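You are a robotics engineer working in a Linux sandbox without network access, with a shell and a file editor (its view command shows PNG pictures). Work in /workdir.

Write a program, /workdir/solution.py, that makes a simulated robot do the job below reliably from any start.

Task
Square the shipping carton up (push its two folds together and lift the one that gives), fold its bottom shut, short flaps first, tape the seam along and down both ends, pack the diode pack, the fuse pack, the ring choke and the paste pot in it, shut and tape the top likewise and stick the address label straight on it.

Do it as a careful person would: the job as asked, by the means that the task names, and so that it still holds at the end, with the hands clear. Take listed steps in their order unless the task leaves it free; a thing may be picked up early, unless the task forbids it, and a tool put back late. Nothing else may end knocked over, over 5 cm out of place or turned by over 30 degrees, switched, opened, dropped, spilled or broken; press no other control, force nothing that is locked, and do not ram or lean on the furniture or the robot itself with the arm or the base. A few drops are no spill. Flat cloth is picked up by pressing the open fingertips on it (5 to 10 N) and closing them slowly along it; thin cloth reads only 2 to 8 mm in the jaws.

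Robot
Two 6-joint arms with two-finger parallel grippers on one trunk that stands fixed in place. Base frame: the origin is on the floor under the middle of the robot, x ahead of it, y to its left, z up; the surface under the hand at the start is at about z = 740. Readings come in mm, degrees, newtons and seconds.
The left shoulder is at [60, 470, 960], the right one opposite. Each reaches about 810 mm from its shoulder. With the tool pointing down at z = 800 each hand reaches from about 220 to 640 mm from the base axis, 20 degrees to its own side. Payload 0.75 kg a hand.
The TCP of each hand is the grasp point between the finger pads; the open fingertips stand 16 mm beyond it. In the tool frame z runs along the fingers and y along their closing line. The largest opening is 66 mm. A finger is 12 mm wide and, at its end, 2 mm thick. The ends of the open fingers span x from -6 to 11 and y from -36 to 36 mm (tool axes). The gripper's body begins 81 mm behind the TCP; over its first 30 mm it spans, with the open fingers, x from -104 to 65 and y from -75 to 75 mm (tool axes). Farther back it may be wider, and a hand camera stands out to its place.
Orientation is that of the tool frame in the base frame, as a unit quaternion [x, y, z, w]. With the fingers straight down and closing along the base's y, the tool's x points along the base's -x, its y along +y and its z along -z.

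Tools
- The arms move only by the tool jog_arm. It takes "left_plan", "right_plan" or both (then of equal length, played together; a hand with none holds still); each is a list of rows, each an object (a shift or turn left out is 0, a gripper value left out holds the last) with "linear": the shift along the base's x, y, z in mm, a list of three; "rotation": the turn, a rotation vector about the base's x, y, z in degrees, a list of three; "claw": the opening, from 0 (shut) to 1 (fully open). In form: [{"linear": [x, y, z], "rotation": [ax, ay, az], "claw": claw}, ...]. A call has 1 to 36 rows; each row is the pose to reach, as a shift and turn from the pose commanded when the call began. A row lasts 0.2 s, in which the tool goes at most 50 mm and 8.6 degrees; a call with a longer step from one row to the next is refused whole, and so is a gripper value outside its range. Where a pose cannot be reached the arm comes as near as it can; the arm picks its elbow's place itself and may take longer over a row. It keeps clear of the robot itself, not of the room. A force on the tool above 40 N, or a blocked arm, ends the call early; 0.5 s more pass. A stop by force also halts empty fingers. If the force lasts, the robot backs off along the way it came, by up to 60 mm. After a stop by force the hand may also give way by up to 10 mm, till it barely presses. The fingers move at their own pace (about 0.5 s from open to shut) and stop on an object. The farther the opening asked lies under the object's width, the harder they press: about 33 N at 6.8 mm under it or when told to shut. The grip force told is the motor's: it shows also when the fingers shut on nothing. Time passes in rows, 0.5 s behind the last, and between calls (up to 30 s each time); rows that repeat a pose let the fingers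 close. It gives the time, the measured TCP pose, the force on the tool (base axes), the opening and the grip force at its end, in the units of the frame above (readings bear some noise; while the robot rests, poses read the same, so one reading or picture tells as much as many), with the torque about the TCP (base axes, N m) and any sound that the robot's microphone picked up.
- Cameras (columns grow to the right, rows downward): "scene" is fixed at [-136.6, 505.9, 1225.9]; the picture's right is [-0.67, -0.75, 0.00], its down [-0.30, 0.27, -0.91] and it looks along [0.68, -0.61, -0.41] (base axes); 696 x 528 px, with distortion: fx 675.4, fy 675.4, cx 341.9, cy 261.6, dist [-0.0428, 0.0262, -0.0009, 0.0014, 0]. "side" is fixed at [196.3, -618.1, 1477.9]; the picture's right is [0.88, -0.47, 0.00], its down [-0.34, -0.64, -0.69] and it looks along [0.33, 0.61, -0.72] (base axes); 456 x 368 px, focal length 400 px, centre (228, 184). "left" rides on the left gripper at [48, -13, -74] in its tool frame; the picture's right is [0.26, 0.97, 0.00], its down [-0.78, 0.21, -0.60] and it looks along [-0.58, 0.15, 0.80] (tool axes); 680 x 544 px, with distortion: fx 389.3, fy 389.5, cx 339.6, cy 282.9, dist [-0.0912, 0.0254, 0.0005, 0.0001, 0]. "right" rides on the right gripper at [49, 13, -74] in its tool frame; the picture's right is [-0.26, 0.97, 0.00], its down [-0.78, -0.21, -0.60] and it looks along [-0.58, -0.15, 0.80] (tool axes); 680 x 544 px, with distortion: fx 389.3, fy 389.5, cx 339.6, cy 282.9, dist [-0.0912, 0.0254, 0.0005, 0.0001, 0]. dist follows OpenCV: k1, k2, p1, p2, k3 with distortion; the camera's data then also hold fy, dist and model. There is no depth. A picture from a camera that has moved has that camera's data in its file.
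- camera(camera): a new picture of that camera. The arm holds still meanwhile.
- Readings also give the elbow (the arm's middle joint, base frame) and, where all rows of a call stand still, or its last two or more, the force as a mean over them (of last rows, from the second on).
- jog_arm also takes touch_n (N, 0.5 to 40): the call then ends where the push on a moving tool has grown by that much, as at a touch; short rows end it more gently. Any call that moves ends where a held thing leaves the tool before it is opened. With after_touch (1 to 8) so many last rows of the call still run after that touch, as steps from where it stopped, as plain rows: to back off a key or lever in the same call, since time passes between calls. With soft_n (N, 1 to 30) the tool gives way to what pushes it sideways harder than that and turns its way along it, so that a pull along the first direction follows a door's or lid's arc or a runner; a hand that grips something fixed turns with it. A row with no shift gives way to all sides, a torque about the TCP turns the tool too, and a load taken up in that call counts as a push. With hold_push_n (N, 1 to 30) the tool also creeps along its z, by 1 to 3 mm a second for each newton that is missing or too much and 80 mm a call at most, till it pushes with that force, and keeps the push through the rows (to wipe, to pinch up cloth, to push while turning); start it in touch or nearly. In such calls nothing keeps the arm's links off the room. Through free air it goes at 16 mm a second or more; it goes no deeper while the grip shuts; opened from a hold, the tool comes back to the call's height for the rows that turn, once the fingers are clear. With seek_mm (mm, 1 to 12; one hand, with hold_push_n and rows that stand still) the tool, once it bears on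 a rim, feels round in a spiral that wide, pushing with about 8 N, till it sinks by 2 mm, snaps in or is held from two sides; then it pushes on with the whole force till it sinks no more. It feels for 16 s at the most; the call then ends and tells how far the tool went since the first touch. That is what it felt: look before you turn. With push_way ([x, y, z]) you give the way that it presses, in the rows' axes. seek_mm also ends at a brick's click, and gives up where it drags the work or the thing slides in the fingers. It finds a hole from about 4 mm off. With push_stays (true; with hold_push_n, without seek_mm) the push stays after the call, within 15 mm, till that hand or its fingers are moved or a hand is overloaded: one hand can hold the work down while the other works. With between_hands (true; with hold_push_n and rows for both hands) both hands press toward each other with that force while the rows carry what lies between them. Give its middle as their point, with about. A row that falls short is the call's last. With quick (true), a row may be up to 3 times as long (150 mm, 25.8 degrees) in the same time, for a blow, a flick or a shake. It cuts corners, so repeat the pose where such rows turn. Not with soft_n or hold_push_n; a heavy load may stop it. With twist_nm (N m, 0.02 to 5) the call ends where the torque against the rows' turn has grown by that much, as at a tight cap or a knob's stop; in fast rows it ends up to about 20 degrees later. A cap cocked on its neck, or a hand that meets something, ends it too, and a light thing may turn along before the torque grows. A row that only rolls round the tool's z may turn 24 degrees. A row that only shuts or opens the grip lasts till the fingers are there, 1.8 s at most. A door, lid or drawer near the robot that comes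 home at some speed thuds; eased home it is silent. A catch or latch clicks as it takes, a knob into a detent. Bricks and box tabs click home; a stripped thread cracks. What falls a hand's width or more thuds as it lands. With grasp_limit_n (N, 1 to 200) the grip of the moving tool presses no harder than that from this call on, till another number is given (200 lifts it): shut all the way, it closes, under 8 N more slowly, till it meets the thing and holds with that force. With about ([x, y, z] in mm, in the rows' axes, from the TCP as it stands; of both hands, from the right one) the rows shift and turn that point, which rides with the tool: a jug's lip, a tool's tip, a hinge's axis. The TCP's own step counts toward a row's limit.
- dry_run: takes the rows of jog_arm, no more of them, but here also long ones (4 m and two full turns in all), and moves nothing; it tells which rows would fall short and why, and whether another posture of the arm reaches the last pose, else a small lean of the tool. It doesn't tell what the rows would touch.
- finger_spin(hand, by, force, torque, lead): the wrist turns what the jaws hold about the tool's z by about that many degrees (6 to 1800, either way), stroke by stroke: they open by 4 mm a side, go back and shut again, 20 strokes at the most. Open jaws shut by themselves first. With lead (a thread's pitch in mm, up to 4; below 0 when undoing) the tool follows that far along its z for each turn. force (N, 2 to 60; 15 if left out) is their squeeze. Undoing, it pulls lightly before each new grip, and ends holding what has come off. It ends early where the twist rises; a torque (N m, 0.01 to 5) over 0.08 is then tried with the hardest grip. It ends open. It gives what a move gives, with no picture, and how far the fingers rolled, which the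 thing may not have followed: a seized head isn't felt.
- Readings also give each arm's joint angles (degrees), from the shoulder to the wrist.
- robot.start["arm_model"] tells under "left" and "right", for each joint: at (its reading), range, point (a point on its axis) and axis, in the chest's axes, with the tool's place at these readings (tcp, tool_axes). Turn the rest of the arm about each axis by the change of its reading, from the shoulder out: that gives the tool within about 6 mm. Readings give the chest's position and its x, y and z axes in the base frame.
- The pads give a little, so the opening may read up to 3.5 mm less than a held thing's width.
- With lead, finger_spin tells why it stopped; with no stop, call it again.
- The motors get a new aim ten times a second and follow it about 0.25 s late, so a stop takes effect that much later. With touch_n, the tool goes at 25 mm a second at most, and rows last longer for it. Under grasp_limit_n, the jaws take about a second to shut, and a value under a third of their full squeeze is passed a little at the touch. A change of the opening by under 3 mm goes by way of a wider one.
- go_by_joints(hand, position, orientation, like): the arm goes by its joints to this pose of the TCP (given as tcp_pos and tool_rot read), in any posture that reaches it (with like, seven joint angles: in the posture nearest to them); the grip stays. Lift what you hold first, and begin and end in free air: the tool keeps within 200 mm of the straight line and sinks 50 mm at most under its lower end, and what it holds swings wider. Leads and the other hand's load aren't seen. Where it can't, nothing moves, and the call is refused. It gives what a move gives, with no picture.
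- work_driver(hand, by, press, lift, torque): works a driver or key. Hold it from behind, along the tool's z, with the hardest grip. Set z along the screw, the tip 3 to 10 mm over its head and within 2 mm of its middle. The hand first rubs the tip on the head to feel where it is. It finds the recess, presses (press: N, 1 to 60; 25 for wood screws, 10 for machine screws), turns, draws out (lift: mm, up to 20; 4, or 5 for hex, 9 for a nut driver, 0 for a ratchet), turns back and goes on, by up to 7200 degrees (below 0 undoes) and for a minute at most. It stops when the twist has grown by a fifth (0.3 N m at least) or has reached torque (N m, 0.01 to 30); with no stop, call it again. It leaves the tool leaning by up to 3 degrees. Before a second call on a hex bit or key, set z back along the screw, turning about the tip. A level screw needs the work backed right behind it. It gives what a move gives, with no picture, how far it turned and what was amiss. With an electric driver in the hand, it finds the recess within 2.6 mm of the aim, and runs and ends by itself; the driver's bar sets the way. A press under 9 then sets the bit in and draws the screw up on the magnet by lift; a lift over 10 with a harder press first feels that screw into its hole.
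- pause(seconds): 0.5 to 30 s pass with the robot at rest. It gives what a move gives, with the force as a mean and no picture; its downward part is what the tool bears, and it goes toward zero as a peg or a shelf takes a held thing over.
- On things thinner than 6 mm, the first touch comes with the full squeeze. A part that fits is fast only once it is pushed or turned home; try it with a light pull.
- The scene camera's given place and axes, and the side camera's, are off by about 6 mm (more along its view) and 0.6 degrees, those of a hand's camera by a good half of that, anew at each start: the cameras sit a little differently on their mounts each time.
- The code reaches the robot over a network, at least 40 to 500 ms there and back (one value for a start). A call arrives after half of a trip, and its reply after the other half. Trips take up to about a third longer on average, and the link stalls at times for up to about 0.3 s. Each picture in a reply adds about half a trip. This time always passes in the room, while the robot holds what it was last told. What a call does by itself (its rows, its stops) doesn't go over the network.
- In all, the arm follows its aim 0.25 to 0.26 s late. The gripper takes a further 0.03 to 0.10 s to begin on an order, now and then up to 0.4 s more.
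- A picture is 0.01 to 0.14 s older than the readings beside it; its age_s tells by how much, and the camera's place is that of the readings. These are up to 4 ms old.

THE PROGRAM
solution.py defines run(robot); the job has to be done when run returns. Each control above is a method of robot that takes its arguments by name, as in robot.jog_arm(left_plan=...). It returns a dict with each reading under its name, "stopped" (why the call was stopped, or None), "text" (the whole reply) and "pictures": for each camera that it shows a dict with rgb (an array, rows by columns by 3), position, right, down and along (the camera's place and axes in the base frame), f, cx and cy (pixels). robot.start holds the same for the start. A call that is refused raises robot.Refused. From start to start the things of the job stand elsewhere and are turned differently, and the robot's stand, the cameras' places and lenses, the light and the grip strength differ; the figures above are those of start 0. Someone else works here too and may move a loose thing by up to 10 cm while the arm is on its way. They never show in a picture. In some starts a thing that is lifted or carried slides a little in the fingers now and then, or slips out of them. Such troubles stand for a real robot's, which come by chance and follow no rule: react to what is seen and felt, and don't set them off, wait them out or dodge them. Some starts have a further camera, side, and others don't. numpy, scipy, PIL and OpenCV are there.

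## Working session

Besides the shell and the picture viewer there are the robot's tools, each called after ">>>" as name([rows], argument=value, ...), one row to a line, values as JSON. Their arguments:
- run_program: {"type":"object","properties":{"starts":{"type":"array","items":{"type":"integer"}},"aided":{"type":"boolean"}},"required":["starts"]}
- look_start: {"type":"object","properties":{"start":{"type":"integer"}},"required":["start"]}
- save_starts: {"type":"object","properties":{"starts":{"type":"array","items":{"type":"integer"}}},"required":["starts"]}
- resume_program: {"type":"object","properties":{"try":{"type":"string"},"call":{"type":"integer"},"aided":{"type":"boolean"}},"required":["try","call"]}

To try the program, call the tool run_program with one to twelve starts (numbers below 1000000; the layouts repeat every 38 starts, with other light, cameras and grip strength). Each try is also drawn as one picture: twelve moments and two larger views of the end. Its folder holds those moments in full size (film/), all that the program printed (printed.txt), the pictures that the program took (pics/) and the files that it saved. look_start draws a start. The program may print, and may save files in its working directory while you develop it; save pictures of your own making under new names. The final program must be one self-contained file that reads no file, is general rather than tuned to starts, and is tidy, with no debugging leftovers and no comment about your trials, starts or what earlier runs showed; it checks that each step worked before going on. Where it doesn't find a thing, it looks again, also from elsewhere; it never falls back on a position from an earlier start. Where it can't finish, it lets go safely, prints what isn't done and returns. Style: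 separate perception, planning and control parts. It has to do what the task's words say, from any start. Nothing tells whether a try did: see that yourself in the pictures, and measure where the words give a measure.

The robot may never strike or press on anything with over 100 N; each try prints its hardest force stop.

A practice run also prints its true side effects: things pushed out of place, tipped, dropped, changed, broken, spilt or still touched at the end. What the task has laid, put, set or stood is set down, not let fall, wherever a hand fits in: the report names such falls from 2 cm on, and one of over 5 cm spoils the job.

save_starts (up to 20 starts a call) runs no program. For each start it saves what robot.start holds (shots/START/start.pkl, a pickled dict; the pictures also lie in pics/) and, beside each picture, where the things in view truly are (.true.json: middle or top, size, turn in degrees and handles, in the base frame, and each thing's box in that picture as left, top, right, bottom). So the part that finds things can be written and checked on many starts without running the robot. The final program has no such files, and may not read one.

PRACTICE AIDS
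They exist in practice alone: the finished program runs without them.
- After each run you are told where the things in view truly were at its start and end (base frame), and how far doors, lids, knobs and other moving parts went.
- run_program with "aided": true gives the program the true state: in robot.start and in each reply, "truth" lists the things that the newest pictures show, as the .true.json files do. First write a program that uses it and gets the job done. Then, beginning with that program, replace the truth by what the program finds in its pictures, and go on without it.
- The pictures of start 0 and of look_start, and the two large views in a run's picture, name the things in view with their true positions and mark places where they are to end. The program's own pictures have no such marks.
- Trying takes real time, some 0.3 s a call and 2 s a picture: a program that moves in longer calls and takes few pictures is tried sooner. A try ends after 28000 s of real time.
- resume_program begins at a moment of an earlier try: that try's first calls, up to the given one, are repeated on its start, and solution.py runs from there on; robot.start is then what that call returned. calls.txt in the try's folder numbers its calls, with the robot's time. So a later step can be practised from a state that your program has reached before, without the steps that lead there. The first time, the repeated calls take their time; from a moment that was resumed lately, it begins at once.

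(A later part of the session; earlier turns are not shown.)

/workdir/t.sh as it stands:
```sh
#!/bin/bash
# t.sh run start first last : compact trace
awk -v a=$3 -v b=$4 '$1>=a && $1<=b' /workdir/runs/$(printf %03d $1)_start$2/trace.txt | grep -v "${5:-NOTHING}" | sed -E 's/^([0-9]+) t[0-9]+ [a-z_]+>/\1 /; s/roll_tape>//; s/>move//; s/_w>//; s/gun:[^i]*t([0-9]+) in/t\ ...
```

```bash
cd /workdir && ./t.sh 70 30 279 292 | cut -c1-200; echo;  ./t.sh 70 30 377 409 | cut -c1-200; echo; ./t.sh 70 15 254 290 | cut -c1-200 | awk 'NR<8 || NR%2==0'
```

```text
280 fetch_gun>travel |r [388 -480 820] e[0 1 -1] F[0 0 4] g43.8/0 btf=7 c[404 -212 856]y-1t90 t0 tool[-50 16 67] M-0.08
282 fetch_gun |r [386 -481 753] e[-2 0 0] F[2 0 4] g43.8/0 btf=7 c[404 -212 856]y-1t90 t0 tool[-51 17 0] M-0.06
283 fetch_gun>settle |r [391 -482 754] e[3 -1 1] F[-6 0 2] g43.8/0 btf=7 c[404 -212 856]y-1t90 t0 tool[-46 16 1] M0.08
284 fetch_gun>settle |r [385 -480 752] e[-3 1 -2] F[5 0 -1] g43.8/0 btf=7 c[404 -212 856]y-1t90 t0 tool[-53 16 -2] M-0.04
285 fetch_gun>settle |r [390 -482 754] e[2 -1 1] F[1 0 -6] g43.8/0 btf=7 c[404 -212 856]y-1t90 t0 tool[-47 17 1] M0.03
286 fetch_gun |r [391 -483 742] e[3 -1 1] F[-4 0 5] g43.8/0 btf=7 c[404 -212 856]y-1t90 t0 tool[-46 17 -10] M-0.01
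287 fetch_gun>close>stay |r [392 -483 742] e[4 -2 1] F[-5 0 3] g21.1/25 btf=8 c[404 -212 856]y-1t90 t0 tool[-46 17 -10] M0.04
288 fetch_gun |r [480 -395 857] e[2 -2 1] F[-11 0 -2] g20.8/25 btf=8 c[404 -212 856]y-1t90 t38 tool[-46 18 -7] M0.01
289 fetch_gun |r [531 -546 946] e[1 -3 -1] F[-8 5 0] g20.7/25 btf=8 c[404 -212 856]y-1t90 t106 tool[-47 20 4] M0.11
290 fetch_gun |r [531 -546 990] e[2 -3 -3] F[4 -2 -12] g20.7/25 btf=8 c[404 -212 856]y-1t90 t107 tool[-48 20 4] M0.08
291 move |r [563 -224 1064] e[1 1 2] F[-12 -2 -2] g20.7/25 btf=8 c[404 -212 856]y-1t90 t107 tool[-46 18 2] M0.07
292 roll |r [562 -115 1064] e[1 1 3] F[-14 -5 -3] g20.7/25 btf=8 c[404 -212 856]y-1t90 t107 tool[-45 17 3] M0.05

377 move |r [548 -182 1064] e[1 2 3] F[-12 -2 -3] g20.2/25 btf=9 c[390 -193 856]y6t90 t95 tool[-46 17 -7] M0.09
378 roll |r [530 -74 1065] e[-1 2 4] F[-13 -6 -4] g20.2/25 btf=9 c[390 -193 856]y6t90 t95 tool[-46 17 -8] M0.06
379 settle |r [530 -75 1062] e[0 1 0] F[0 0 1] g20.2/25 btf=9 c[390 -193 856]y6t90 t96 tool[-45 17 -8] M0.10
380 press>roll |r [517 -77 1054] e[5 0 -8] F[15 6 -9] g20.2/25 btf=9 c[390 -193 856]y6t90 t96 tool[-46 18 -8] M-0.52
381 press>roll |r [516 -78 1054] e[4 -1 -8] F[7 2 -10] g20.5/25 btf=9 c[389 -193 856]y6t90 t96 tool[-46 19 -7] M-0.71
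382 press>roll |r [515 -78 1054] e[3 0 -7] F[13 3 -10] g20.9/25 btf=9 c[389 -193 856]y7t90 t96 tool[-45 21 -8] M-0.72
383 press>roll |r [514 -77 1055] e[2 1 -7] F[12 3 -8] g21.0/25 btf=9 c[389 -193 856]y7t90 t96 tool[-45 21 -8] M-0.85
384 press>roll |r [513 -76 1056] e[1 1 -6] F[14 3 -8] g20.9/25 btf=9 c[389 -193 856]y7t90 t96 tool[-46 21 -7] M-0.84
385 press>roll |r [512 -76 1056] e[1 2 -6] F[5 0 -9] g21.0/25 btf=9 c[389 -193 856]y7t90 t96 tool[-45 22 -8] M-0.90
386 lay>roll |r [513 -74 1084] e[1 4 -9] F[8 3 -11] g21.5/25 btf=9 c[389 -192 856]y7t90 t96 tool[-45 22 -8] M-0.79
387 roll |r [533 -76 1063] e[3 0 1] F[-9 -4 -3] g20.2/25 btf=9 c[389 -192 856]y7t90 t96 tool[-47 17 -7] M0.08
388 settle |r [532 -76 1055] e[1 -1 -6] F[16 7 -7] g20.2/25 btf=9 c[389 -192 856]y7t90 t96 tool[-47 18 -7] M0.07
389 settle |r [531 -75 1063] e[0 1 1] F[2 1 -9] g20.2/25 btf=9 c[389 -192 856]y7t90 t96 tool[-46 17 -7] M0.10
390 press>roll |r [512 -76 1059] e[1 1 -2] F[12 4 -9] g20.2/25 btf=9 c[389 -192 856]y7t90 t96 tool[-47 18 -8] M-0.52
391 press>roll |r [512 -76 1059] e[0 1 -2] F[20 6 -8] g20.5/25 btf=9 c[389 -192 856]y7t90 t96 tool[-47 20 -8] M-0.83
392 press>roll |r [511 -76 1059] e[-1 1 -3] F[5 0 -9] g20.7/25 btf=9 c[389 -192 856]y7t90 t96 tool[-47 21 -7] M-0.83
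393 press>roll |r [508 -73 1060] e[-3 4 -2] F[12 4 -8] g20.9/24 btf=10 c[389 -190 856]y8t90 t96 tool[-47 22 -7] M-0.80
394 press>roll |r [507 -72 1060] e[-5 6 -1] F[14 5 -8] g21.3/25 btf=10 c[389 -189 856]y9t90 t96 tool[-46 23 -7] M-0.88
395 press>roll |r [505 -70 1059] e[-7 8 -2] F[8 2 -9] g21.7/26 btf=10 c[388 -188 856]y9t90 t96 tool[-46 24 -8] M-0.93
396 lay>roll |r [504 -67 1090] e[-8 11 -4] F[10 2 -11] g22.4/26 btf=10 c[388 -187 856]y10t90 t97 tool[-46 25 -8] M-0.85
397 roll |r [529 -76 1068] e[-1 0 6] F[-8 -4 -3] g19.5/24 btf=10 c[388 -187 856]y10t90 t97 tool[-50 17 -6] M0.16
398 settle |r [531 -76 1059] e[1 -1 -2] F[-2 -1 0] g19.5/25 btf=10 c[388 -187 856]y10t90 t97 tool[-50 17 -6] M0.13
399 settle |r [531 -75 1063] e[1 1 1] F[-14 -5 -4] g19.6/25 btf=10 c[388 -187 856]y10t90 t97 tool[-50 17 -6] M0.03
400 settle |r [530 -75 1055] e[-1 0 -7] F[14 5 -9] g19.6/25 btf=10 c[388 -187 856]y10t90 t97 tool[-49 17 -6] M0.14
401 press>roll |r [511 -75 1053] e[-1 3 -8] F[20 7 -9] g19.9/25 btf=10 c[388 -187 856]y10t90 t97 tool[-49 18 -7] M-0.53
402 press>roll |r [510 -75 1053] e[-1 3 -8] F[8 2 -10] g19.9/25 btf=10 c[388 -187 856]y10t90 t97 tool[-49 20 -7] M-0.75 heard: rip
403 press>roll |r [509 -73 1054] e[-3 4 -7] F[10 3 -9] g21.0/26 btf=10 c[388 -187 856]y10t90 t97 tool[-49 22 -7] M-0.83
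404 press>roll |r [506 -70 1054] e[-6 8 -7] F[16 4 -9] g21.9/24 btf=10 c[388 -187 856]y10t90 t97 tool[-49 24 -6] M-0.93
405 press>roll |r [503 -68 1054] e[-8 10 -8] F[18 6 -8] g22.5/25 btf=10 c[388 -187 856]y10t90 t97 tool[-48 26 -6] M-1.01
406 press>roll |r [502 -66 1054] e[-10 11 -8] F[17 5 -9] g23.0/25 btf=10 c[388 -186 856]y11t90 t97 tool[-48 27 -7] M-0.98
407 lay>roll |r [499 -62 1083] e[-12 16 -10] F[10 3 -11] g23.5/25 btf=10 c[388 -185 856]y12t90 t98 tool[-48 27 -7] M-0.94
408 withdraw |r [500 -59 1122] e[1 3 -6] F[11 4 -8] g20.0/25 btf=10 c[388 -185 856]y12t90 t97 tool[-53 17 -7] M0.07
409 withdraw>return_gun |r [529 -543 992] e[0 0 -1] F[-8 7 -1] g20.0/25 btf=10 c[388 -185 856]y12t90 t97 tool[-55 20 -5] M0.07 heard: snap

254 fetch_gun>settle |r [405 -546 752] e[1 0 0] F[-1 0 -6] g43.9/0 ftf=2 c[410 -203 856]y-3t90 t0 tool[-44 15 -1] M0.04
255 fetch_gun |r [407 -546 743] e[3 1 3] F[-5 1 4] g43.9/0 ftf=2 c[410 -203 856]y-3t90 t0 tool[-43 15 -10] M-0.02
256 fetch_gun>close>stay |r [407 -546 743] e[3 1 3] F[-7 0 5] g22.0/33 ftf=2 c[410 -203 856]y-3t90 t0 tool[-42 15 -10] M-0.02
257 fetch_gun |r [465 -382 857] e[3 -1 2] F[-12 0 -2] g22.0/32 ftf=2 c[410 -203 856]y-3t90 t37 tool[-46 14 -8] M0.02
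258 fetch_gun |r [533 -493 947] e[3 -1 0] F[-8 5 0] g22.0/33 ftf=2 c[410 -203 856]y-3t90 t93 tool[-44 17 -9] M0.14
259 fetch_gun |r [533 -494 992] e[4 -1 0] F[2 -1 -11] g22.0/33 ftf=2 c[410 -203 856]y-3t90 t94 tool[-44 17 -9] M0.08
260 move |r [570 -212 1065] e[4 4 4] F[-14 -1 -4] g22.0/33 ftf=2 c[410 -203 856]y-3t90 t94 tool[-44 18 -8] M0.06
261 roll |r [567 -103 1065] e[1 3 4] F[-15 -5 -4] g22.0/33 ftf=2 c[410 -203 856]y-3t90 t94 tool[-45 19 -8] M0.07
263 settle |r [567 -106 1061] e[1 0 0] F[7 2 -7] g22.0/33 ftf=2 c[410 -203 856]y-3t90 t94 tool[-44 19 -8] M0.13
265 press>roll |r [549 -106 1055] e[2 0 -6] F[17 3 -9] g22.0/33 ftf=2 c[410 -203 856]y-3t90 t94 tool[-45 21 -8] M-0.76
267 lay>roll |r [550 -105 1086] e[3 0 -7] F[6 0 -11] g21.8/33 ftf=2 c[410 -203 856]y-3t90 t94 tool[-45 21 -8] M-0.78
269 settle |r [566 -104 1060] e[0 2 0] F[10 3 -4] g21.7/33 ftf=2 c[410 -203 856]y-3t90 t94 tool[-45 19 -8] M0.08
271 settle |r [567 -107 1060] e[0 -1 -1] F[2 1 -11] g21.7/33 ftf=2 c[410 -203 856]y-3t90 t94 tool[-45 20 -8] M0.14
273 press>roll |r [548 -104 1060] e[0 1 -1] F[20 4 -8] g22.0/33 ftf=2 c[410 -203 856]y-3t90 t94 tool[-45 21 -8] M-0.79
275 press>roll |r [547 -104 1061] e[-1 1 0] F[15 2 -9] g22.3/33 ftf=2 c[410 -203 856]y-3t90 t94 tool[-45 22 -8] M-0.85
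277 press>roll |r [543 -102 1061] e[-4 4 0] F[7 0 -8] g23.1/33 ftf=2 c[410 -201 856]y-2t90 t94 tool[-44 25 -8] M-1.01
279 roll |r [567 -108 1067] e[0 -1 6] F[-8 -3 -3] g21.5/32 ftf=2 c[410 -200 856]y-1t90 t97 tool[-48 20 -7] M0.06
281 settle |r [565 -105 1058] e[-1 1 -3] F[2 1 -1] g21.5/33 ftf=2 c[410 -200 856]y-1t90 t96 tool[-48 20 -7] M0.09
283 press>roll |r [549 -104 1053] e[2 2 -7] F[14 2 -8] g21.5/33 ftf=2 c[410 -200 856]y-1t90 t97 tool[-47 19 -6] M-0.39
285 press>roll |r [548 -103 1054] e[1 2 -7] F[21 4 -8] g22.1/33 ftf=2 c[410 -200 856]y-1t90 t97 tool[-48 22 -7] M-0.89
287 press>roll |r [544 -99 1055] e[-3 6 -6] F[18 3 -7] g23.0/33 ftf=2 c[410 -199 856]y0t90 t96 tool[-46 25 -7] M-1.02
289 lay>roll |r [539 -93 1086] e[-8 12 -7] F[15 2 -10] g23.8/33 c[409 -196 856]y1t90 t96 tool[-46 28 -7] M-1.05
```

```bash
cd /workdir && wc -l prog/* && ls
```

```text
   211 prog/a_geometry.py
   265 prog/b_models.py
   425 prog/c_perception.py
   168 prog/d_planning.py
   748 prog/d_stages.py
   242 prog/e_control.py
   853 prog/f_job.py
  2912 total
ba1.py
ba2.py
ba3.py
ba4.py
build.py
chk.py
cr.py
dev.py
dry.py
ed.py
fake.py
g1.py
g2.py
g3.py
g4.py
g5.py
g6.py
hull.py
o.sh
off.py
pics
prog
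runs
shots
show.py
sn.py
solution.py
src
start0
sv.py
t.sh
tmp
tools.py
```

```bash
cd /workdir && cat prog/f_job.py | head -420
```

```text
from e_control import *


# ======================================================================================
# The job. Every step looks, plans, acts and checks, and can be begun again from any state.
# ======================================================================================

REST = (20, -20, 120, 0, 70, 20)
CALIBRATION_POSTURES = {
    'left': ((50, 34, 76, -86, 25, -122), (51, 32, 71, -15, 49, 25), (66, 44, 76, -100, 72, -11), (56, 43, 68, -72, 40, 74),
             (51, 16, 82, 14, 26, 121), (29, -32, 134, 48, 27, 21), (80, 1, 135, -90, 63, 12)),
    'right': ((64, 37, 84, -82, 68, -112), (47, 29, 73, -55, 62, -12), (58, 42, 69, -65, 51, 120), (35, 25, 72, 10, 63, 24),
              (-6, 2, 111, 73, 48, 64), (44, -35, 154, -77, 22, 5), (65, -29, 144, -107, 35, -111))}
VIEWPOINTS = ((0, 1), (35, 0.9), (-35, 1.25), (10, 1.6), (60, 1.1))    # swing round the thing, and share of the distance
GOOD_FIT, TRIES = 0.5, 5
NO_PUSH = wrench()


class Moved(Trouble):
    """A thing is no longer where it was seen."""


class Eyes:
    """Takes the cameras to the things and keeps the scene up to date."""

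    def __init__(self, rig, scene):
        self.rig, self.scene = rig, scene
        self.other_states = ()

    def look(self, hand, point, swing=0, elevation=52, distance=340, steady=False):
        """A list with one view of the point, or an empty one if the camera cannot get there."""
        rig = self.rig
        plan = plan_look(self.scene, hand, rig[hand].mount, rig[OTHER[hand]].balls(), point,
                         toward_shoulder(hand, point) + swing, elevation, distance, steady)
        if plan.score < 0 or rig[hand].held:
            return []
        rig.travel(hand, plan.tools[hand](), FULL_GAP, hold=2)
        return [rig.picture(hand)]

    def find(self, name, near, hands, reach=130, swing=180, rise=0, distance=340, wanted=2, views=()):
        """The frame of a rigid thing, and the views that showed it."""
        views = list(views)
        for (side, far), hand in zip(VIEWPOINTS, itertools.cycle(hands)):
            views += self.look(hand, apply(near, LOOKS[name].centre), side, 66, distance * far)
            frame, quality = locate(views[-2:], name, near, reach, swing, rise)
            if quality > LOOKS[name].good_fit:
                if len(views) >= wanted:
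                    return frame, views
                near = frame
        raise Trouble(f'the {name} was not found')

    def confirm(self, hand, name, frame):
        """Looks once more from where the hand stands, just before it takes the thing."""
        found, quality = locate([self.rig.picture(hand)], name, frame, 0)
        if quality < 0.6 * LOOKS[name].good_fit or np.linalg.norm(apply(found, LOOKS[name].centre) - apply(frame, LOOKS[name].centre)) > 9:
            raise Moved(f'the {name} is not where it was seen')

    def see_carton(self, hands=HANDS, flaps=()):
        """Finds the carton anew; returns the views."""
        scene = self.scene
        for swing, far in VIEWPOINTS[:4]:
            views = [view for hand in hands for view in self.look(hand, scene.carton.middle, swing, 52, 420 * far)]
            fits = [locate_carton(views, state, flaps) for state in (scene.carton, *self.other_states)]
            carton, quality = max(fits, key=lambda found: found[1])
            if quality > GOOD_FIT:
                scene.carton, self.other_states = carton, ()
                return views
        raise Trouble('the carton was not found')

    def see_inside(self, name):
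        """Whether a look from above shows the good in the carton."""
        carton = self.scene.carton
        views = self.look('right', carton.middle, 0, 90, 280, steady=True)
        plane = [(x, y, GOODS[name][2] - SHORT_HINGE) for x in range(-96, 97, 4) for y in range(-66, 67, 4)]
        return bool(views) and share_of(views, LOOKS[name].colour, apply(carton.frame, plane)) > 0.015

    def confirm_carton(self, *hands):
        if any(disagreement(self.rig.picture(hand), self.scene.carton, self.scene.edge) > 0.1 for hand in hands):
            raise Moved('the carton is not where it was seen')


class Job:
    def __init__(self, robot):
        self.scene = Scene()
        self.rig = Rig(robot, self.scene)
        self.eyes = Eyes(self.rig, self.scene)
        self.tries = 0
        self.wary = True
        self.gun_home = self.feeder_home = None
        self.taped = self.label_laid = False

    def stages(self):
        def closing(end):
            return [(f'folding the short {end} flaps', self.fold_short_flaps),
                    (f'folding the long {end} flaps', self.fold_long_flaps), (f'taping the {end}', self.tape)]

        return [('calibrating the cameras', self.calibrate), ('finding the things', self.survey),
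                ('making room', self.make_room), ('opening the carton', self.open_carton), ('squaring the carton', self.overbend),
                ('standing the carton up', self.stand_up), *closing('bottom'), ('turning the carton over', self.turn_over),
                *((f'packing the {name}', functools.partial(self.pack, name)) for name in GOODS),
                *closing('top'), ('sticking the label on', self.stick_label), ('putting the label feeder back', self.restore_feeder)]

    def attempt(self, stage):
        """Does a step; after trouble the hands are drawn back, the carton is found anew and it is tried again."""
        self.tries, surprises = 0, 0
        for attempt in itertools.count():
            self.wary = surprises < 2
            try:
                if attempt:
                    self.recover()
                return stage()
            except Moved as trouble:
                print(trouble)
                surprises += 1
            except (Trouble, self.rig.robot.Refused) as trouble:
                print(trouble)
                self.tries += 1
                if self.tries >= TRIES:
                    raise Trouble(trouble) from trouble

    # ---- Common moves

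    def rest(self, *hands):
        for hand in hands:
            self.rig.travel(hand, REST)

    def approach(self, poses, gaps, back=STANDOFF, check=True):
        """Brings the hands along their fingers to poses by the carton, after a last look at it."""
        for hand, tool in poses.items():
            self.rig.travel(hand, backed(tool, back), gaps[hand], hold=1)
        if check and self.wary:
            self.eyes.confirm_carton(*poses)
        self.rig.move(step=15, hold=1, **poses)
        self.rig.settle(*poses)

    def leave(self, *hands, back=STANDOFF):
        self.rig.move(step=15, pushes=dict.fromkeys(hands, NO_PUSH), **{hand: backed(self.rig[hand].goal, back) for hand in hands})

    def lift_off(self, hand, shift):
        """Eases a downward push before the hand rises, so that it drags nothing along."""
        goal = self.rig[hand].goal
        self.rig.move(step=4, pushes={hand: NO_PUSH}, **{hand: shifted(goal, 12 * Z)})
        self.rig.move(step=12, **{hand: shifted(goal, shift)})

    def withdraw(self):
        """Frees the hands from whatever they touch. The gun is put back while the left hand still holds the carton."""
        rig = self.rig
        for hand in HANDS[::-1]:
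            arm = rig[hand]
            if arm.held and not holds(arm):
                self.scene.lose(arm.held[0], arm.tool @ inverse(arm.held[1]))
                arm.release()
            arm.ease()
            if not arm.held:
                rig.stay(3, gaps={hand: min(arm.gap + 14, FULL_GAP) if arm.gap > arm.opening + 1 else arm.opening})
            for _ in range(4):
                goal = plan_retreat(self.scene, hand, arm.goal, arm.opening, arm.load, rig[OTHER[hand]].balls())
                if goal is None:
                    break
                rig.move(step=12, **{hand: goal})
            if arm.held and arm.held[0] == 'gun':
                self.return_gun()

    def recover(self):
        self.withdraw()
        carton = self.scene.carton
        if carton is not None and self.scene.gun is not None:
            self.eyes.see_carton(flaps=(2, 3) if carton.standing else ())

    def give_up(self):
        """Sets down what the hands hold and takes them away."""
        self.withdraw()
        for hand in HANDS:
            if self.rig[hand].held:
                self.set_aside(hand)
        self.rest(*HANDS)
        self.restore_feeder()

    # ---- Getting to know the room

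    def calibrate(self):
        rig, views = self.rig, {hand: [] for hand in HANDS}
        self.rest('right')
        for hand in HANDS:
            for posture in CALIBRATION_POSTURES[hand]:
                rig.travel(hand, posture + rig.rng.uniform(-1, 1, 6) * (3, 0, 0, 6, 6, 12) * (self.tries > 0), hold=3)
                views[hand].append(rig.picture(hand))
            self.rest(hand)
        found, spots, doubt = calibrate(views['left'] + views['right'])
        if doubt > 0.6:
            raise Trouble('the pictures do not agree')
        self.scene.card = find_card(spots, self.scene.table)
        for hand in HANDS:
            rig[hand].recalibrate(*found[hand], table_tint(views[hand]))

    def find_feeder(self, reach=120):
        """Finds the feeder by its label, or by its own outline once that is gone; returns the views."""
        scene = self.scene
        if scene.label is None:
            scene.feeder, views = self.eyes.find('feeder', scene.feeder, ('left',), 40, 20, distance=380)
        else:
            scene.label, views = self.eyes.find('label', scene.label, ('left',), reach, 50, 3, 300)
            scene.feeder = scene.label @ pose(None, (30, 0, -FEEDER_SIZE[2]))
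        return views

    def survey(self):
        scene, eyes = self.scene, self.eyes
        scene.label = flat_pose(350, 130, scene.table + FEEDER_SIZE[2], 0)
        views = self.find_feeder(200)
        scene.table = scene.feeder[2, 3]
        scene.tray, over_tray = eyes.find('tray', flat_pose(575, 190, scene.table, 0), ('left',), 170)
        for name in GOODS:
            near = shifted(scene.tray, TRAY_FLOOR * Z)
            frame, quality = locate(over_tray, name, near, 95)
            scene.goods[name] = frame if quality > LOOKS[name].good_fit else eyes.find(name, near, ('left',), 110, distance=260)[0]
        middle, over_carton = eyes.find('flat carton', flat_pose(460, -160, scene.table, -90), HANDS, 180, distance=420)
        gun, over_gun = eyes.find('gun', flat_pose(625, -540, scene.table + GUN_HALF, 0), ('right',), 180, 40, distance=400)
        scene.edge = find_edge(views + over_carton + over_gun, scene.table)
        scene.carton, scene.gun = flat_carton(giving_way(over_carton, middle)), gun

    # ---- Making room

    def shove_feeder(self, shift):
        rig, scene = self.rig, self.scene
        plan = plan_shove(scene, shift)
        if plan.score < 0:
            raise Trouble('the label feeder is out of reach')
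        (hand, tool), = plan.tools.items()
        self.rest(OTHER[hand])
        self.approach(plan.poses(0, 15), {hand: FULL_GAP}, 30, check=False)
        rig.move(step=5, **{hand: tool(0, 0)})
        rig.stay(3, pushes={hand: FEEDER_DRAG * unit(shift)})
        parts = int(np.linalg.norm(shift) / 50) + 1
        for part in range(parts):
            rig.move(step=8, **{hand: tool((part + 1) / parts, 0)})
            if apart(rig[hand].tool, rig[hand].goal)[0] > 35:
                raise Trouble('the label feeder does not slide')
            scene.shift_feeder(shift / parts)
        rig.move(step=8, pushes={hand: NO_PUSH}, **{hand: tool(1, 25)})
        self.leave(hand, back=30)
        self.rest('right')
        self.find_feeder()

    def make_room(self):
        """Slides the label feeder aside if it stands in the left hand's way."""
        if self.tries:
            self.find_feeder()
        shift = room_shift(self.scene)
        if shift is not None:
            self.feeder_home = self.scene.feeder if self.feeder_home is None else self.feeder_home
            self.shove_feeder(shift)

    def restore_feeder(self):
        scene, home = self.scene, self.feeder_home
        if home is not None:
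            self.find_feeder()
            self.bring(functools.partial(yielding_scores, home=home), grid((400, 460, 520), (-170, -230), (0, -45)))
            for tolerated in (15, 15, 22, 30, 35):
                if apart(scene.feeder, home)[0] > tolerated:
                    self.shove_feeder(next_shift(scene.feeder, home))
            distance, angle = apart(scene.feeder, home)
            if distance > 42 or angle > 27:
                raise Trouble('the label feeder is not back in its place')
        self.rest(*HANDS)

    # ---- Moving the carton

    def bring(self, scores, seeds):
        """Moves the carton until it stands where scores(scene, carton) are good."""
        scene = self.scene
        for moving in (3, 6, 9, 12, 12, 12):
            start = scene.carton
            score, goal = best_place(start, seeds, lambda there: itertools.chain(scores(scene, there), reaching_scores(scene, start, there)), moving)
            if score < 0:
                raise Trouble('there is no room for the carton')
            if goal is start:
                return start
            self.drag(goal) if start.skew < 45 else self.draw(goal) if start.pinchable else self.carry(goal)
            self.eyes.see_carton()
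            seeds = [(*goal.middle[:2], yaw_of(goal.frame))]
        raise Trouble('the carton does not go where it is led')

    def drag(self, goal):
        """Slides the flat carton toward the goal: with both hands, or without a turn with the right one alone."""
        rig, scene = self.rig, self.scene
        _, way = best_slide(scene, scene.carton, goal)
        straight = slides(scene.carton, scene.carton.moved(goal.middle - scene.carton.middle, 0))[0]
        for way, hands in [(way[:count], HANDS) for count in (7, 5, 3)] + [(straight[:count], ('right',)) for count in (7, 5, 3)]:
            plan = plan_drag(scene, way, hands)
            if min(plan.score, passage(scene, way)) > 0:
                break
        else:
            raise Trouble('the flat carton is out of reach')
        self.approach({hand: shifted(tool, 12 * Z) for hand, tool in plan.poses(way[0]).items()}, dict.fromkeys(hands, 0))
        rig.move(step=5, hold=2, pushes=dict.fromkeys(hands, -11 * Z), **plan.poses(way[0]))
        for before, after in itertools.pairwise(way[::2]):
            goals = plan.poses(after)
            rig.stay(2, pushes={hand: 5 * unit((goals[hand] - plan.tools[hand](before))[:3, 3] + 1e-6 * Z) - 11 * Z for hand in hands})
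            rig.move(step=8, hold=1, **goals)
        scene.carton = way[-1]
        rig.move(step=6, pushes=dict.fromkeys(hands, NO_PUSH), **{hand: shifted(rig[hand].tool, 12 * Z) for hand in hands})
        self.leave(*hands)

    def draw(self, goal):
        """Leads the open carton by one of its flaps."""
        rig, scene = self.rig, self.scene
        start = scene.carton
        _, way = best_way(scene, start, goal)
        plan = plan_pinch(scene, way)
        if plan.score < 0:
            raise Trouble('no hand can lead the carton there')
        (hand, tool), = plan.tools.items()
        self.rest(OTHER[hand])
        self.approach(plan.poses(start), {hand: 30})
        rig.stay(4, gaps={hand: 0})
        if rig[hand].gap < 0.8:
            rig.stay(2, gaps={hand: 30})
            raise Trouble('the fingers missed the flap')
        self.eyes.other_states = (start, goal)
        rig.move(step=14, turning=4, **{hand: [shifted(tool(carton), 2 * Z) for carton in way]})
        rig.move(hold=2, **{hand: tool(goal)})
        scene.carton = goal
        rig.stay(3, gaps={hand: 26})
        self.leave(hand)

    def carry(self, goal):
        """Takes the carton between both hands to the goal."""
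        rig, scene = self.rig, self.scene
        start = scene.carton
        plan, way = plan_carry(scene, start, goal), carry_way(scene, start, goal)
        if plan.score < 0:
            raise Trouble('the hands cannot carry the carton there')
        grip, *_ = squeeze_frame(start, goal)

        def squeeze(carton):
            across = (carton.frame @ grip)[:3, 0]
            return {hand: -SIDE[hand] * 7 * across for hand in HANDS}

        self.approach(plan.poses(start, 20), dict.fromkeys(HANDS, 0), 30)
        rig.move(step=8, **plan.poses(start, 0))
        rig.stay(4, pushes=squeeze(start))
        self.eyes.other_states = (start, goal)
        for part in (way[1:6], way[6:10], way[10:-1]):
            rig.move(step=12, pushes=squeeze(part[-1]), **plan.ways([(carton, 0) for carton in part]))
            scene.carton = min((start, goal), key=lambda state: apart(state.frame, part[-1].frame)[1])
        rig.move(step=4, hold=2, **plan.poses(goal.at(shifted(goal.frame, -2 * Z)), 0))
        scene.carton = goal
        rig.move(step=6, pushes=dict.fromkeys(HANDS, NO_PUSH), **plan.poses(goal, 20))
        self.leave(*HANDS, back=30)

    # ---- Squaring up

    def open_carton(self):
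        rig, scene = self.rig, self.scene
        if scene.carton.skew > 12:
            return
        scene.carton = replace(scene.carton, skew=FLAT)
        carton = self.bring(squaring_scores, grid((400, 450, 500), (-90, -150, -210, -270), (-90, -70, -110)))
        plan, along = plan_opening(scene, carton), carton.footing()[:3, 0]
        self.approach({hand: shifted(tool, Z * (scene.table + 6 - lowest(tool))) for hand, tool in plan.poses(FLAT, 12).items()},
                      dict.fromkeys(HANDS, 0), 30)
        rig.feel_down(*HANDS)
        level = {hand: lowest(rig[hand].tool) - scene.table for hand in HANDS}
        level['right'] += (0, 1.2, -1, 2, 0)[self.tries]

        def poses(skew, out):
            return {hand: shifted(tool, Z * (level[hand] - (hand == 'left'))) for hand, tool in plan.poses(skew, out).items()}

        def pushes(force):
            return {'left': 0.75 * force * along, 'right': -force * along}

        def span():
            return np.linalg.norm(apply(rig['left'].tool, FINGERTIP) - apply(rig['right'].tool, FINGERTIP))

        force = (17, 17, 19, 19, 15)[self.tries]
        rig.move(step=4, hold=1, **poses(FLAT, 9))
        rig.settle('right', within=0.8)
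        rig.move(step=4, hold=1, **poses(FLAT, 0))
        rig.stay(8, pushes=pushes(force))
        flat_span = span()
        for skew in (10, 25):
            rig.move(step=5, hold=1, **poses(skew, 0))
        if span() > flat_span - 3.5:
            rig.move(step=8, **poses(FLAT, 0))
            rig.move(step=4, pushes=pushes(0), **poses(FLAT, 12))
            raise Trouble('the fold did not give')
        for skew, share in ((35, 0.85), (45, 0.68), (55, 0.45), (60, 0.35)):
            rig.move(step=8, pushes=pushes(share * force), **poses(skew, 0))
        rig.move(step=12, pushes=pushes(0), **{hand: [poses(45, 2)[hand], poses(20, 20)[hand]] for hand in HANDS})
        scene.table += (level['left'] + level['right']) / 2
        scene.carton = replace(carton, skew=21).on(scene.table)
        self.leave(*HANDS, back=30)
        self.eyes.see_carton()
        if scene.carton.skew <= 12:
            raise Trouble('the carton fell flat again')

    def overbend(self):
        """Bends the walls past the square, so that they spring back to it."""
        rig, scene = self.rig, self.scene
        self.open_carton()
        carton = scene.carton
        if carton.skew < 85:
            plan = plan_overbend(scene, carton)
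            if plan.score < -14:
                raise Trouble('the hands cannot reach the opened carton')
            footing, wall = carton.footing(), plan.tools['right']
            first = max(10, carton.skew - 12)
            pin = plan.tools['left'](first, 165, BOARD)
            self.approach({'left': shifted(pin, 5 * Z), 'right': wall(first, 165, BOARD)}, dict.fromkeys(HANDS, 0), 35)
            rig.move(step=6, hold=1, pushes={'left': -14 * Z}, left=pin, right=wall(first, 150, BOARD))
            arc = [(angle, 133, max(BOARD, 20 - (angle - first - 10) / 3)) for angle in np.arange(first + 15, 136, 5)]
            rig.move(step=12, right=[wall(*station) for station in arc])
            rig.move(step=6, pushes={'right': -3 * footing[:3, :3] @ unit(X + Z)}, right=wall(141, 133, BOARD))
            rig.wait(16)
            rig.move(step=12, pushes={'right': NO_PUSH}, right=[wall(angle, 133, BOARD) for angle in range(130, 70, -10)] + [wall(60, 150, 30)])
            scene.carton = replace(carton, skew=90)
            self.leave(*HANDS)
            self.eyes.see_carton()
        if scene.carton.skew < 85:
            raise Trouble('the carton is not square yet')
```

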